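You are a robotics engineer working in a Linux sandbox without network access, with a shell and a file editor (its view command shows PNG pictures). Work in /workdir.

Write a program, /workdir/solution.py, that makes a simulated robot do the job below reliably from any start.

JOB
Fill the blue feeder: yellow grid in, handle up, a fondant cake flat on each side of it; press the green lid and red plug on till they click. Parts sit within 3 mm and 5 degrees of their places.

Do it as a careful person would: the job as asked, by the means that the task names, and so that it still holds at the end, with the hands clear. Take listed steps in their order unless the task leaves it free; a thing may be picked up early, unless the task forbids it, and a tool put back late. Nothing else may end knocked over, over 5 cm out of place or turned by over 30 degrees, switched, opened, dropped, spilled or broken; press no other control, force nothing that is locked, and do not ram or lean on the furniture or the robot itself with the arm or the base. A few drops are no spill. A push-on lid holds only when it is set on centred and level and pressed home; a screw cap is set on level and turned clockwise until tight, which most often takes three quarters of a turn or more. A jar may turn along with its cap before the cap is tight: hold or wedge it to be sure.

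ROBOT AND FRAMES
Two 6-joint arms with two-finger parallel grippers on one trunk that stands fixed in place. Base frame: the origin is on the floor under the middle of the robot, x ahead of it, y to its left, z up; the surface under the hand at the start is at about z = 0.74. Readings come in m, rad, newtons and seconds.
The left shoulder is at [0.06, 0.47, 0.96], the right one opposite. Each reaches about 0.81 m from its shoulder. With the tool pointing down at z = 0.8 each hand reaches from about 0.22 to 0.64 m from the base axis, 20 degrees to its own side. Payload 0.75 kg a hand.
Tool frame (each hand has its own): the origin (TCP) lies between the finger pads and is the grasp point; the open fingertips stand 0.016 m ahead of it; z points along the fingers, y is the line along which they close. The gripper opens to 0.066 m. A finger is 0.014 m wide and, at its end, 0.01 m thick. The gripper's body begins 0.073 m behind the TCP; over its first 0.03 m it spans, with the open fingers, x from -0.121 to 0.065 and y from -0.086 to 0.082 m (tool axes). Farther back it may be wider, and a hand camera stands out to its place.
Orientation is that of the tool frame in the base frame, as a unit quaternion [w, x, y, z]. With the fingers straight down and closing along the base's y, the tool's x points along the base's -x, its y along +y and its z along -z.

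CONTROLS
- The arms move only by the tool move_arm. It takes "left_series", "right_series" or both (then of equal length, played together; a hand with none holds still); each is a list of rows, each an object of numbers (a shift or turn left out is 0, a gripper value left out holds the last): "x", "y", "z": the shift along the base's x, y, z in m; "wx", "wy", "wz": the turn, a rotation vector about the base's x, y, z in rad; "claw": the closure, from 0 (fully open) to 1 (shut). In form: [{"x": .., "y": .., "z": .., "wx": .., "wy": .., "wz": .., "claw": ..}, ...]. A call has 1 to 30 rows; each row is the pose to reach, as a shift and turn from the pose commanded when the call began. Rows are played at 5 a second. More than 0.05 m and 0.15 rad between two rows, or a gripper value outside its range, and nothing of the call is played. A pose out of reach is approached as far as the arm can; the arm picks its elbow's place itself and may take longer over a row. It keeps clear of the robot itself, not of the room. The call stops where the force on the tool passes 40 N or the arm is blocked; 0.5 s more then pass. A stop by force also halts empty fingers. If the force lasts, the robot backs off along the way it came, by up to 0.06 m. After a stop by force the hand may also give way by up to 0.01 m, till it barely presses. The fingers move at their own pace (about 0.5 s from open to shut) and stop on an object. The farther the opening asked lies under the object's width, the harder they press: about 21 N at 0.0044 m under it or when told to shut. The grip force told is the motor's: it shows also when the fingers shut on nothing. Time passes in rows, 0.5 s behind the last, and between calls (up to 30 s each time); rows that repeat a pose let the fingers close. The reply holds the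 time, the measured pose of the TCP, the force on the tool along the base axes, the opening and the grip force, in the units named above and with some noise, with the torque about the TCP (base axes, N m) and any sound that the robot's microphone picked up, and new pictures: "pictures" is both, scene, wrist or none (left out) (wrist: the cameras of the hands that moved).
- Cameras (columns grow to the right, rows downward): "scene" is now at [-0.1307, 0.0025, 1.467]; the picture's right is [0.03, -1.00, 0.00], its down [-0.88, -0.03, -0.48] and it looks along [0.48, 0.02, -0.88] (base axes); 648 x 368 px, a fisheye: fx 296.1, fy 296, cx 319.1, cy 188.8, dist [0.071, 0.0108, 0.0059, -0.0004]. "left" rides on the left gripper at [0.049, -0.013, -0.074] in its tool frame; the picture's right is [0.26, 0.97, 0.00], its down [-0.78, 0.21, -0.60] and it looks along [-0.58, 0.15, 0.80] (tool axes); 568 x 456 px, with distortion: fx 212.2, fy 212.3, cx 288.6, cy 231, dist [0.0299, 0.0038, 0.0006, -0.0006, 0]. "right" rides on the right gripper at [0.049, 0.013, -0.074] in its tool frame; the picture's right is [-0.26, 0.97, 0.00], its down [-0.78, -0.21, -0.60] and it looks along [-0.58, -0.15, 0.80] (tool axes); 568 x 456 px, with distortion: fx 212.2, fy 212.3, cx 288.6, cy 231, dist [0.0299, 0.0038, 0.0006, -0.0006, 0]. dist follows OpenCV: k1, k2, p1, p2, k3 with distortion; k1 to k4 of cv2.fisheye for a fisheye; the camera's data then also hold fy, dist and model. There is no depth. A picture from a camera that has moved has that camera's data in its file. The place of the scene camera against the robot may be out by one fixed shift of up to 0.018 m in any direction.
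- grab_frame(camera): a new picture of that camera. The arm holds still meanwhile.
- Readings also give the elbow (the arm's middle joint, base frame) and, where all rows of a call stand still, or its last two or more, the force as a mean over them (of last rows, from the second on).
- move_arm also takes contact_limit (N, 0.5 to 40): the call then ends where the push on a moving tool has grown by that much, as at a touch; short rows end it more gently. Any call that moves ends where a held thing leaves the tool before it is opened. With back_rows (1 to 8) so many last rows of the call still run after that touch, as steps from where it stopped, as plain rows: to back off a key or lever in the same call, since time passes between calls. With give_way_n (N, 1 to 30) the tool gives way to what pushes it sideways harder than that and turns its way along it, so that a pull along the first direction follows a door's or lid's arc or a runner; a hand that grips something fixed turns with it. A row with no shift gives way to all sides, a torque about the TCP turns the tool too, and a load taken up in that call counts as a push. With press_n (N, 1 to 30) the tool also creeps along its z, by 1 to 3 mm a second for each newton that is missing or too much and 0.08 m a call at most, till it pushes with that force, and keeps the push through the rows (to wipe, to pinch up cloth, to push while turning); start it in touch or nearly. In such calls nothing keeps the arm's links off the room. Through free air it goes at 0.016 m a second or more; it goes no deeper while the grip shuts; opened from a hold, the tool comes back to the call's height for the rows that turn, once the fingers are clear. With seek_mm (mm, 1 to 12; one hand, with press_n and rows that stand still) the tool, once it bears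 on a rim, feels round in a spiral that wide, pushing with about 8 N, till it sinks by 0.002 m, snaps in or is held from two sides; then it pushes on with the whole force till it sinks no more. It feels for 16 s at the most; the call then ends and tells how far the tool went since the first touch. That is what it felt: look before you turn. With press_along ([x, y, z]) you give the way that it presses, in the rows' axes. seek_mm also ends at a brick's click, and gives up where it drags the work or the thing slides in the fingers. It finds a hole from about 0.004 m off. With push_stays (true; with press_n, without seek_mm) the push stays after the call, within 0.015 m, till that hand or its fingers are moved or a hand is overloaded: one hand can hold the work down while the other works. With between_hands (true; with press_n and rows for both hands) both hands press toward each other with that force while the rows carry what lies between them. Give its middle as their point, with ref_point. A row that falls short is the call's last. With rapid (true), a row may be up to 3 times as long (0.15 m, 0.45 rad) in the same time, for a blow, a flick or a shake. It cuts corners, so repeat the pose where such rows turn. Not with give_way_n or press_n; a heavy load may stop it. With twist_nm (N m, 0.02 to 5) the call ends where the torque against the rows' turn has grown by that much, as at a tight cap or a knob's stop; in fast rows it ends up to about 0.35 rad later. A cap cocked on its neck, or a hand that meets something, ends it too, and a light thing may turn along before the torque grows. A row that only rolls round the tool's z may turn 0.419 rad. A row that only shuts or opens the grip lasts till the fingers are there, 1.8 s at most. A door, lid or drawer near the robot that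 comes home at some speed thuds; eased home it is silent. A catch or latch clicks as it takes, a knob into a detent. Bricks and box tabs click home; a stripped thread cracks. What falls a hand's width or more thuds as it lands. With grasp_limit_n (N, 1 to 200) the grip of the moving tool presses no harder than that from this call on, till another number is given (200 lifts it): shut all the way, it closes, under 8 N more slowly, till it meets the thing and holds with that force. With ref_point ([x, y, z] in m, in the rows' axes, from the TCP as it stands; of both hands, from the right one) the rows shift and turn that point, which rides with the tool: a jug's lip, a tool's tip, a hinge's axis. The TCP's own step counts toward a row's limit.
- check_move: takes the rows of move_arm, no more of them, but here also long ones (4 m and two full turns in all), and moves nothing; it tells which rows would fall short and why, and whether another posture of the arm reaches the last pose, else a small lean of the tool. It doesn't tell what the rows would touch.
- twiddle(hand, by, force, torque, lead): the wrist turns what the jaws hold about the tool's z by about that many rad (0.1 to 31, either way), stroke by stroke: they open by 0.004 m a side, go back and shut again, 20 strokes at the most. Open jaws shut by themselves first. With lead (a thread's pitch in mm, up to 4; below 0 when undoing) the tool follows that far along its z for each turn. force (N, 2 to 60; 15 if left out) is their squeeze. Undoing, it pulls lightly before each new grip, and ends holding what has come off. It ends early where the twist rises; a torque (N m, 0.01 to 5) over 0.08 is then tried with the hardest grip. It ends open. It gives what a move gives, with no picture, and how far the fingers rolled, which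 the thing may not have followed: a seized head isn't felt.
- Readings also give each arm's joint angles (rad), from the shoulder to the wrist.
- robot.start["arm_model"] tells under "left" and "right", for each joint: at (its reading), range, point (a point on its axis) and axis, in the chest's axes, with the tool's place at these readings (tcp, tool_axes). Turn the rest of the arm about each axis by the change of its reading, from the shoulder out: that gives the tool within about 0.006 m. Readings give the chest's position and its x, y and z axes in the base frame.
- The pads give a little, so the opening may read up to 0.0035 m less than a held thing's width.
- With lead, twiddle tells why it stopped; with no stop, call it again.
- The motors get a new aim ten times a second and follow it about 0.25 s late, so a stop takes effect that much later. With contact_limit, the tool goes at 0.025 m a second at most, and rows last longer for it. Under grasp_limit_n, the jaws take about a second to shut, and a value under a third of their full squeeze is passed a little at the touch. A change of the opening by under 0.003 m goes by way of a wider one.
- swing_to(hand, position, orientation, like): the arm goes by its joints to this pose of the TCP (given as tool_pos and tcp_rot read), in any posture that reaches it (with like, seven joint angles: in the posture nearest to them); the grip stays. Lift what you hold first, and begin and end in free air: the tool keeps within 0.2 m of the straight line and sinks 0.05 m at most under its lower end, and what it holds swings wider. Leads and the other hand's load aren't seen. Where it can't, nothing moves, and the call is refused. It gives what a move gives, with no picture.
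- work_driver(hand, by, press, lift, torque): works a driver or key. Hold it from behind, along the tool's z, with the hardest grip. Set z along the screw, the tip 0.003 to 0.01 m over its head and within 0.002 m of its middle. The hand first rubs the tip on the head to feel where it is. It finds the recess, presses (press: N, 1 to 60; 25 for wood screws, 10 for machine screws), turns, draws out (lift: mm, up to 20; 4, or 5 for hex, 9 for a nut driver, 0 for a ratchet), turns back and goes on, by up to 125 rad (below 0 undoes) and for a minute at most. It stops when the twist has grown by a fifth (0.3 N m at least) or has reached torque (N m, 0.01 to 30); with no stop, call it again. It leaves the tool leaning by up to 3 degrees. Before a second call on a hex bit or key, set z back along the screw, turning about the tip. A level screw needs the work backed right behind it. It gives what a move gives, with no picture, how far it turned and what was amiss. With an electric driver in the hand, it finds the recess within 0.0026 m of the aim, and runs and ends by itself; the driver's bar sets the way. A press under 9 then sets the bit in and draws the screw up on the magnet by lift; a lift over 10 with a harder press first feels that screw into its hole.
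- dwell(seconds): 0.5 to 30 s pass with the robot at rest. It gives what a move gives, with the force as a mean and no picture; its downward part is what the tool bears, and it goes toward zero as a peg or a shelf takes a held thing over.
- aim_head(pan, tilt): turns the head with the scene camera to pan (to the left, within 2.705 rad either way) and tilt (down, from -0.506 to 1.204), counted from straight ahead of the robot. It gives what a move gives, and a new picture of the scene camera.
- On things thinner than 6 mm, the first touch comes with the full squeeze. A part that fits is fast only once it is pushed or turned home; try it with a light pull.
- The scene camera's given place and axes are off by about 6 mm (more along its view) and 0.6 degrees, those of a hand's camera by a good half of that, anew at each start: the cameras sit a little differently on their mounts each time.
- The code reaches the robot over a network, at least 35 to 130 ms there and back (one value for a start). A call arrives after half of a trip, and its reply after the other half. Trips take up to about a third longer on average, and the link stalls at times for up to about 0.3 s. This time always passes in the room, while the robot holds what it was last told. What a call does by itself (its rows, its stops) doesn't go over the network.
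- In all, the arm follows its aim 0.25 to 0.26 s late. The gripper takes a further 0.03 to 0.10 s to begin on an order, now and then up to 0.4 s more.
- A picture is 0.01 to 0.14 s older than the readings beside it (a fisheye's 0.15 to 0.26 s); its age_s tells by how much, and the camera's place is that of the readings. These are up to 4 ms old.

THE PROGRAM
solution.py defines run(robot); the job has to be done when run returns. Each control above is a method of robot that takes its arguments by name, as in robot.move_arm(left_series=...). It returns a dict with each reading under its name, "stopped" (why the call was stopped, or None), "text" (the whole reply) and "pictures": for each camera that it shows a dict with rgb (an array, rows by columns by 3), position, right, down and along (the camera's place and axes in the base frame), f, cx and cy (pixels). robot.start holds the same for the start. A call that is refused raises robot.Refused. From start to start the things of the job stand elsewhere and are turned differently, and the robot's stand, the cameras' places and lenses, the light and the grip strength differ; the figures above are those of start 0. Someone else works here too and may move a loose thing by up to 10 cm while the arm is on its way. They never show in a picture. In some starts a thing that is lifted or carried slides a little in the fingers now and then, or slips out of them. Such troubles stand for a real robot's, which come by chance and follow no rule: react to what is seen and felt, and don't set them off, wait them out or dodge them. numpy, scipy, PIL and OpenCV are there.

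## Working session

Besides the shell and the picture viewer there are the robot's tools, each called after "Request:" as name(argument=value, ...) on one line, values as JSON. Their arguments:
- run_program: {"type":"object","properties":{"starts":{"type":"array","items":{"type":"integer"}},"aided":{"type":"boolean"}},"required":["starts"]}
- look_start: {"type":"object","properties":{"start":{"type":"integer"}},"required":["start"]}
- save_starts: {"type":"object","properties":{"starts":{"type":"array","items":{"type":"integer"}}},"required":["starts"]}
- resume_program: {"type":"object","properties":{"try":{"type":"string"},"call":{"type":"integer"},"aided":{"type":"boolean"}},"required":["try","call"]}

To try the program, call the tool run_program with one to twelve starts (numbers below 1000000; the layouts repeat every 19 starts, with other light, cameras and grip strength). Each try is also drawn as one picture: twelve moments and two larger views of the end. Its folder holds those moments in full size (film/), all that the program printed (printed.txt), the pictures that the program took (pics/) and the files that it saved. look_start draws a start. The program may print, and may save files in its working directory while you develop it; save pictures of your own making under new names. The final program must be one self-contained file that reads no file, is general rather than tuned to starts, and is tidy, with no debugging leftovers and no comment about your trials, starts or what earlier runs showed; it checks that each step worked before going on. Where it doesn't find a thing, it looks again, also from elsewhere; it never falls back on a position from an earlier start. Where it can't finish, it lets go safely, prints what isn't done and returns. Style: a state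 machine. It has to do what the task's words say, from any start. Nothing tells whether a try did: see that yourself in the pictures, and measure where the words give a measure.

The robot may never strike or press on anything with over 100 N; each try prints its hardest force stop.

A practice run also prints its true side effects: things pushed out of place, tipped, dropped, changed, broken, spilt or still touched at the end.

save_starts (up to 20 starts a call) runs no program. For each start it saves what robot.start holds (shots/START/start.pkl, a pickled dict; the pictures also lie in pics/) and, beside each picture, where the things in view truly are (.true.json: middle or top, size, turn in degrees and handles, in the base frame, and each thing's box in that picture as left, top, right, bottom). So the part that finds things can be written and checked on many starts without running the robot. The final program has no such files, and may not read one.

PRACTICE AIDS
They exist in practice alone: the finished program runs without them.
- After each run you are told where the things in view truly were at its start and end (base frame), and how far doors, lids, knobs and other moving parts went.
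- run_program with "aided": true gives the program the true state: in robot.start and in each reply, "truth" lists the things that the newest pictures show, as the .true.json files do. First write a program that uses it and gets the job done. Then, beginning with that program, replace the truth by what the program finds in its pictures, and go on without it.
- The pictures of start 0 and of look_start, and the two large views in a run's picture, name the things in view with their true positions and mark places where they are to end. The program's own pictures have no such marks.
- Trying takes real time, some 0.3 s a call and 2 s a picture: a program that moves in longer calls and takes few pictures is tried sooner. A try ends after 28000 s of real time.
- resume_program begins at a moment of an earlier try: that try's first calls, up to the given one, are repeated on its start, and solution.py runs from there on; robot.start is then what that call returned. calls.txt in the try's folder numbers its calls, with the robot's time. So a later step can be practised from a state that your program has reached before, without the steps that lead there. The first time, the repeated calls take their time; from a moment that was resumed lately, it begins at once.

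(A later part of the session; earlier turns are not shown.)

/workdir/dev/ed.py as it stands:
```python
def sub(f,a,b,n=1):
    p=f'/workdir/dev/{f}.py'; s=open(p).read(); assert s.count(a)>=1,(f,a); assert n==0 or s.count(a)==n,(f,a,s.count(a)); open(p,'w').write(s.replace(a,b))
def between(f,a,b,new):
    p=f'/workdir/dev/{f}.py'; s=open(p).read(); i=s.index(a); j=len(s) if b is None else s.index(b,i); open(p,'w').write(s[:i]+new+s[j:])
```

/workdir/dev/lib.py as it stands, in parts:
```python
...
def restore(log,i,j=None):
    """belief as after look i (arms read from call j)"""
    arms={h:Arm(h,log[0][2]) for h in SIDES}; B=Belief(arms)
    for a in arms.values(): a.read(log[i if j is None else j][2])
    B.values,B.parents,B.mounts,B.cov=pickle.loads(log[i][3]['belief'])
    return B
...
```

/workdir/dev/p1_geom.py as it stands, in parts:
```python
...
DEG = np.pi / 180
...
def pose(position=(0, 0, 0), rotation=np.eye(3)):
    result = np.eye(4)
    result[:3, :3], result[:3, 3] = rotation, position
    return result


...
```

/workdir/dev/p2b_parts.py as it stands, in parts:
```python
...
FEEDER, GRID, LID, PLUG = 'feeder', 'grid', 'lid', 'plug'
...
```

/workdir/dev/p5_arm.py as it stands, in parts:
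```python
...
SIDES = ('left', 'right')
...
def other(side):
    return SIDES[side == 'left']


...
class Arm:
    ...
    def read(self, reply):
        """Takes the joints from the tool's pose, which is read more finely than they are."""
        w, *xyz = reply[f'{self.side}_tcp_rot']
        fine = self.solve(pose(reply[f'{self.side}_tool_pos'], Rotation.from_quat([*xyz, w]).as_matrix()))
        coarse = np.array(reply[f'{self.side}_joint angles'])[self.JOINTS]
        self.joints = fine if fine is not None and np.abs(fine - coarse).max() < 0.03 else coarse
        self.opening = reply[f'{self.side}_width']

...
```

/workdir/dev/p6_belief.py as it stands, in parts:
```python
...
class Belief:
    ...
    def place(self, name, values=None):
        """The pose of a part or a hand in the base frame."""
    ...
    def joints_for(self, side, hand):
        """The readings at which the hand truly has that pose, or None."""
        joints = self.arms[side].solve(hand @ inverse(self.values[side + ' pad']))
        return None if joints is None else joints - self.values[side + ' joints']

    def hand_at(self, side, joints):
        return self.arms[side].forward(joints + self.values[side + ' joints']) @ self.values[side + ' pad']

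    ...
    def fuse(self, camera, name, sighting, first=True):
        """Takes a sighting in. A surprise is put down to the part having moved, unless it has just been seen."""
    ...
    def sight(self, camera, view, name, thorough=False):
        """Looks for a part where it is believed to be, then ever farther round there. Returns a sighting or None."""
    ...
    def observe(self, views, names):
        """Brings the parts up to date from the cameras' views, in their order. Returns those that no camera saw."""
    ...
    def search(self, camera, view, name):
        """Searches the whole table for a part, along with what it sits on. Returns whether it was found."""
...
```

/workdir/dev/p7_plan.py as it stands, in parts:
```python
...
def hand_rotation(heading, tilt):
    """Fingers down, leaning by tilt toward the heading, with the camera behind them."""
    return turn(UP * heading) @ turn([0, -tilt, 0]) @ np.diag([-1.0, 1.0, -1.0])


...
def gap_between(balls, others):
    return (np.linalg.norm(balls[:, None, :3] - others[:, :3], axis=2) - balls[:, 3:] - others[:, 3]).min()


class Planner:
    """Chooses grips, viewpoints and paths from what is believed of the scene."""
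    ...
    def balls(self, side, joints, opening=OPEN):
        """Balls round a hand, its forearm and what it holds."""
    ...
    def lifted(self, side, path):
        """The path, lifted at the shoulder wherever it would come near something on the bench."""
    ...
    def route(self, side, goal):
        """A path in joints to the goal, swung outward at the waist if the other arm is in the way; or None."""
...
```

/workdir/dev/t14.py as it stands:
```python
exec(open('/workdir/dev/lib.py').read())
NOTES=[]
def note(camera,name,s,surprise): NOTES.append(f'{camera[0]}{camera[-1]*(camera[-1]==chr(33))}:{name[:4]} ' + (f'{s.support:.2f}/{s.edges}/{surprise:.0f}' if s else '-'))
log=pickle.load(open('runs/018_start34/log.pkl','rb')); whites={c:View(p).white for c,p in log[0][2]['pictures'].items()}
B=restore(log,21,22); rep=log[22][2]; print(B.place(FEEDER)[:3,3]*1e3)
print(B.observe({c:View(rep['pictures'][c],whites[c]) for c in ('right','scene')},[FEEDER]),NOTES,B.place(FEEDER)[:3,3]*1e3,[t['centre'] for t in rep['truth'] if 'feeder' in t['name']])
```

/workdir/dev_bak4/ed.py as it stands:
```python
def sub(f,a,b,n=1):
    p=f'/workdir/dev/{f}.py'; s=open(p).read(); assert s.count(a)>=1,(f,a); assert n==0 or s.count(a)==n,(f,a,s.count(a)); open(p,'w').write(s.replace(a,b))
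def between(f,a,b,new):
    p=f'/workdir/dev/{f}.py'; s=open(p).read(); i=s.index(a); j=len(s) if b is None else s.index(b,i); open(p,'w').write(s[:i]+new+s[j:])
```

View /workdir/my/a.png

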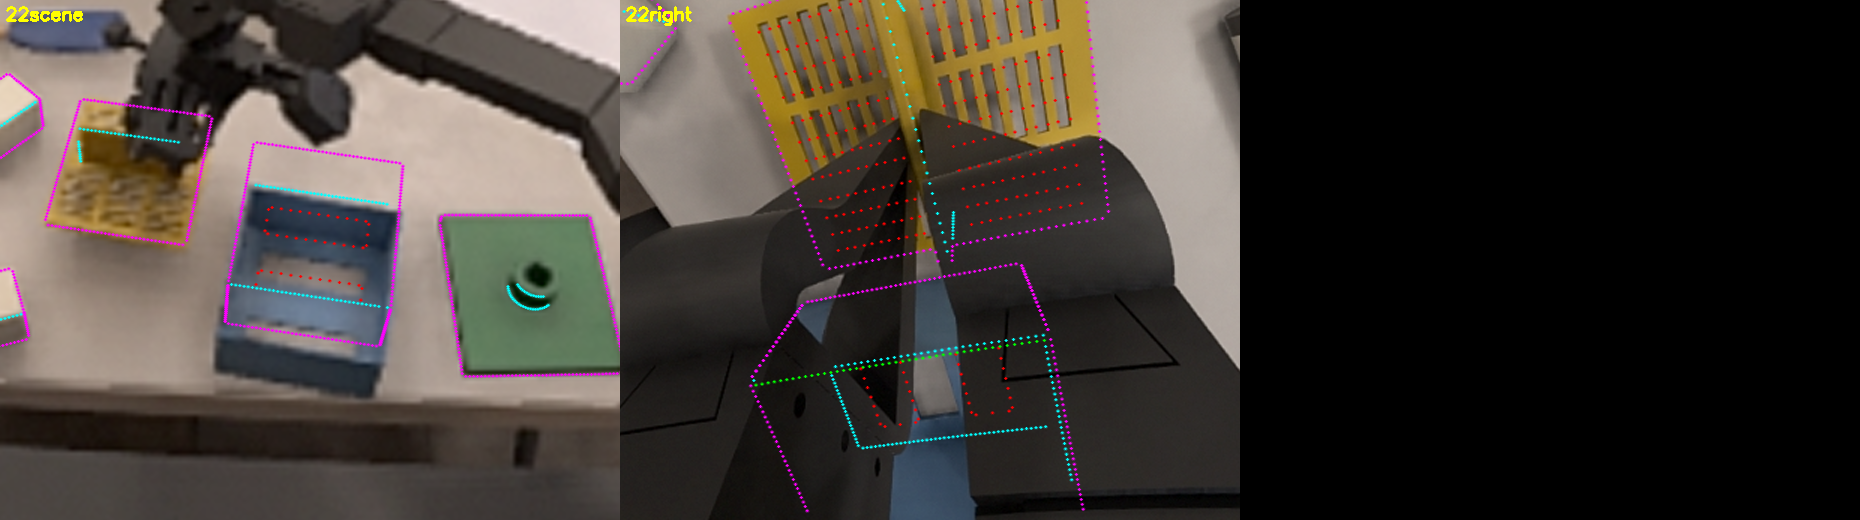

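```bash
cd /workdir && cat runs/01[678]*/trace.txt | grep " see " | grep -oE "[lrs]!?:[a-z]{3,4} +[0-9.]+/[0-9]+/[0-9]+" | python3 -c "
import sys,collections,numpy as np
D=collections.defaultdict(list)
for l in sys.stdin:
    k,v=l.split(); c,n=k.split(':'); s,e,_=v.split('/'); D[n,c[0]=='s'].append((int(e),float(s)))
for k,v in sorted(D.items()): v=np.array(v); print(k,len(v),np.percentile(v[:,0],[0,5,10,25,50,90]),np.percentile(v[:,1],[0,5,10,25,50]).round(2))
"; tail -30 runs/018_start29/trace.txt | cut -c1-200
```

```text
('feed', False) 188 [ 30.    42.35  47.7   86.5  154.   261.  ] [0.52 0.63 0.68 0.8  0.87]
('feed', True) 124 [ 28.    41.    62.    89.75 112.5  168.4 ] [0.52 0.65 0.73 0.82 0.88]
('firs', False) 71 [31. 46. 51. 62. 71. 97.] [0.55 0.59 0.65 0.71 0.79]
('firs', True) 22 [26.   26.05 27.1  32.25 45.   84.5 ] [0.61 0.65 0.68 0.76 0.8 ]
('grid', False) 105 [ 43.   55.6  81.4 122.  267.  354.2] [0.63 0.71 0.76 0.86 0.94]
('grid', True) 36 [ 26.    38.25  41.5   61.75  82.   105.5 ] [0.52 0.54 0.56 0.59 0.68]
('lid', False) 89 [ 28.  107.  120.4 150.  180.  285.4] [0.65 0.74 0.76 0.83 0.9 ]
('lid', True) 38 [ 40.    55.75  71.6   89.25 138.5  201.5 ] [0.78 0.84 0.85 0.86 0.88]
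('plug', False) 47 [31.  38.9 41.  46.  58.  74. ] [0.64 0.67 0.7  0.77 0.83]
('plug', True) 8 [27.   29.8  32.6  35.75 39.5  46.6 ] [0.67 0.67 0.68 0.69 0.7 ]
('seco', False) 80 [37.   45.9  52.9  59.75 68.5  96.5 ] [0.58 0.61 0.67 0.76 0.84]
('seco', True) 19 [27.  31.5 36.  47.  56.  76.4] [0.64 0.68 0.71 0.78 0.84]
215 TROUBLE the arms are in each other's way
215 == recover plug
215 == choose plug
215 == finish plug
215 TROUBLE the arms are in each other's way
215 == recover plug
215 == choose plug
215 == finish plug
215 TROUBLE the arms are in each other's way
215 == recover plug
215 == choose plug
215 == finish plug
215 TROUBLE the arms are in each other's way
215 == recover plug
215 == choose plug
215 == finish plug
215 TROUBLE the arms are in each other's way
215 == recover plug
215 == choose plug
215 == finish plug
215 TROUBLE the arms are in each other's way
215 == recover plug
215 == choose plug
215 == finish plug
215 TROUBLE the arms are in each other's way
215 == recover plug
215 == choose plug
215 == finish plug
215 TROUBLE the arms are in each other's way
215 == give_up plug
```

```bash
cd /workdir && cat > /tmp/e2.py <<'EOF'
exec(open('/workdir/dev/ed.py').read())
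between('p6_belief', "    def observe(self", "    def search(self", '''    def observe(self, views, names):
        """Brings the parts up to date from the cameras' views, in their order. Returns those that no camera saw.

        A glimpse of a large part counts only beside a good view of it, or where there is none to be had.
        """
        unseen = list(names)
        for thorough, choosy in ((False, True), (True, True), (False, False)):
            pairs = sorted(itertools.product(views, unseen), key=lambda pair: self.parents[pair[1]] != pair[0])
            for camera, name in pairs:
                sighting = self.sight(camera, views[camera], name, thorough)
                if sighting and choosy and name in unseen and name in (FEEDER, GRID, LID) and sighting.edges < 60:
                    sighting = None
                if sighting:
                    self.fuse(camera, name, sighting, name in unseen)
                    unseen = [rest for rest in unseen if rest != name]
                note(camera + '!' * thorough, name, sighting or self.last, self.surprise if sighting else -1)  #dev
        return unseen

''')
EOF
python3 /tmp/e2.py; python3 dev/t14.py
cat > dev/t15.py <<'EOF'
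exec(open('/workdir/dev/lib.py').read())
log=pickle.load(open('runs/018_start29/log.pkl','rb'))
B=restore(log,215); B.lost=set(); P=Planner(B)
print({s:(B.arms[s].joints,B.place(s)[:3,3]) for s in SIDES}, B.place(FEEDER)[:3,3])
for side in SIDES:
    sign=1 if side=='left' else -1
    goal=B.joints_for(side,pose((0.36,0.55*sign,0.98),hand_rotation(-sign*30*DEG,0)))
    partner=P.balls(other(side),B.arms[other(side)].joints)
    room=lambda q: gap_between(P.balls(side,q),partner)
    print(side,goal,P.route(side,goal) is not None,room(B.arms[side].joints))
    path=P.lifted(side,np.linspace(B.arms[side].joints,goal,20)); print(np.array([room(q) for q in path])*1e3); print(np.array([B.hand_at(side,q)[2,3] for q in path]))
EOF
python3 dev/t15.py; grep -n "FINAL" -A6 runs/018_start29/trace.txt | tail -8 | cut -c1-200
```

```text
[375.24 -95.64 740.  ]
[] ['r:feed 0.62/38/-1', 's:feed 0.48/140/-1', 'r!:feed 0.17/11/-1', 's!:feed 0.91/296/1055'] [341.48 -76.88 740.  ] [[0.343, -0.076, 0.767], [0.364, -0.249, 0.754]]
{'left': (array([ 0.53,  0.8 ,  0.98,  0.73,  1.77, -2.03]), array([0.4 , 0.11, 0.91])), 'right': (array([ 1.18,  0.71,  1.03, -0.01,  1.14, -0.03]), array([0.28, 0.07, 0.89]))} [0.28 0.07 0.74]
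left [-0.28 -0.12  1.94  0.06  1.32 -0.77] True 0.0496153732630981
[ 49.62  60.79  72.94  85.89  99.49 113.66 128.33 143.43 158.91 174.73 190.81 207.11 223.55 240.09 256.63 271.93 281.94 291.6  300.94 309.96 309.96]
[0.91 0.92 0.93 0.93 0.94 0.94 0.95 0.95 0.95 0.96 0.96 0.97 0.97 0.97 0.97 0.98 0.98 0.98 0.98 0.98 0.98]
right [-0.25 -0.13  1.96 -0.02  1.28 -0.78] False 0.0496153732630981
[ 49.62  10.92  -7.32  11.1   47.83  89.02 121.37 157.29 195.05 233.22 271.04 308.03 343.86 378.33 411.25 442.5  471.98 499.61 525.32 549.07 549.07]
[0.89 0.9  0.91 0.92 0.93 0.93 0.94 0.95 0.95 0.96 0.96 0.97 0.97 0.97 0.98 0.98 0.98 0.98 0.98 0.98 0.98]
--
167:215 FINAL offset plug [0.2 0.2 -0.5 -0.2 0.1 0.0] TRUE 0.0 0.0 z817 yaw81 feeder [286, 66, 800]
168-215 == choose plug
169-215 == finish plug
170-215 TROUBLE the arms are in each other's way
171-215 == recover plug
172-215 == choose plug
173-215 == finish plug
```

```bash
cd /workdir && ls start0 start0/pics pics shots/0 shots/0/* | head -40; cat shots/0/pics/*scene.true.json | head -c 1800
```

```text
shots/0/start.pkl

pics:

shots/0:
pics
start.pkl

shots/0/pics:
000_left.json
000_left.png
000_left.true.json
000_right.json
000_right.png
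000_right.true.json
000_scene.json
000_scene.png
000_scene.true.json

start0:
pics

start0/pics:
000_left.json
000_left.png
000_right.json
000_right.png
000_scene.json
000_scene.png
{"time_s": 0.0, "things": [{"name": "fondant feeder", "centre": [0.34, 0.064, 0.767], "size": [0.116, 0.132, 0.054], "yaw": -94.0, "tilt": 0, "foot_top_z": [0.74, 0.794], "box": [272, 135, 320, 186]}, {"name": "bee grid", "centre": [0.319, 0.212, 0.762], "size": [0.108, 0.124, 0.045], "yaw": -97.0, "tilt": 0, "foot_top_z": [0.74, 0.785], "box": [224, 150, 271, 190]}, {"name": "fondant cake", "centre": [0.406, 0.47, 0.759], "size": [0.1, 0.042, 0.038], "yaw": 162.0, "tilt": 0, "foot_top_z": [0.74, 0.778], "box": [159, 126, 190, 158]}, {"name": "fondant cake", "centre": [0.329, 0.319, 0.759], "size": [0.1, 0.042, 0.038], "yaw": 171.0, "tilt": 0, "foot_top_z": [0.74, 0.778], "box": [199, 144, 226, 180]}, {"name": "feeder lid", "centre": [0.335, -0.087, 0.754], "size": [0.123, 0.139, 0.028], "yaw": -100.0, "tilt": 0, "foot_top_z": [0.74, 0.768], "box": [324, 144, 373, 193]}, {"name": "vent plug", "centre": [0.354, -0.201, 0.751], "size": [0.03, 0.03, 0.023], "yaw": 70.0, "tilt": 0, "foot_top_z": [0.74, 0.763], "box": [383, 156, 393, 167]}, {"name": "marker pen", "centre": [0.53, 0.13, 0.749], "size": [0.135, 0.02, 0.018], "yaw": -82.0, "tilt": 0, "foot_top_z": [0.74, 0.758], "box": [261, 111, 301, 119]}, {"name": "silicone spatula", "centre": [0.56, 0.36, 0.746], "size": [0.266, 0.054, 0.013], "yaw": -86.0, "tilt": 0, "foot_top_z": [0.74, 0.753], "handles": [[0.557, 0.409, 0.747]], "box": [181, 101, 255, 115]}, {"name": "top wax paper sheet", "centre": [0.614, -0.193, 0.741], "corners": [[0.798, -0.196, 0.741], [0.617, -0.009, 0.741], [0.43, -0.19, 0.741], [0.611, -0.377, 0.741]], "top_z": 0.742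, "box": [325, 79, 420, 144]}, {"name": "middle wax paper sheet", "centre": [0.613, -0.195, 0.741], "corners": [[0.797, -0.2, 0.741], [0.617, -0.011, 0.741], [0.429, -0.191, 0.741], 
```

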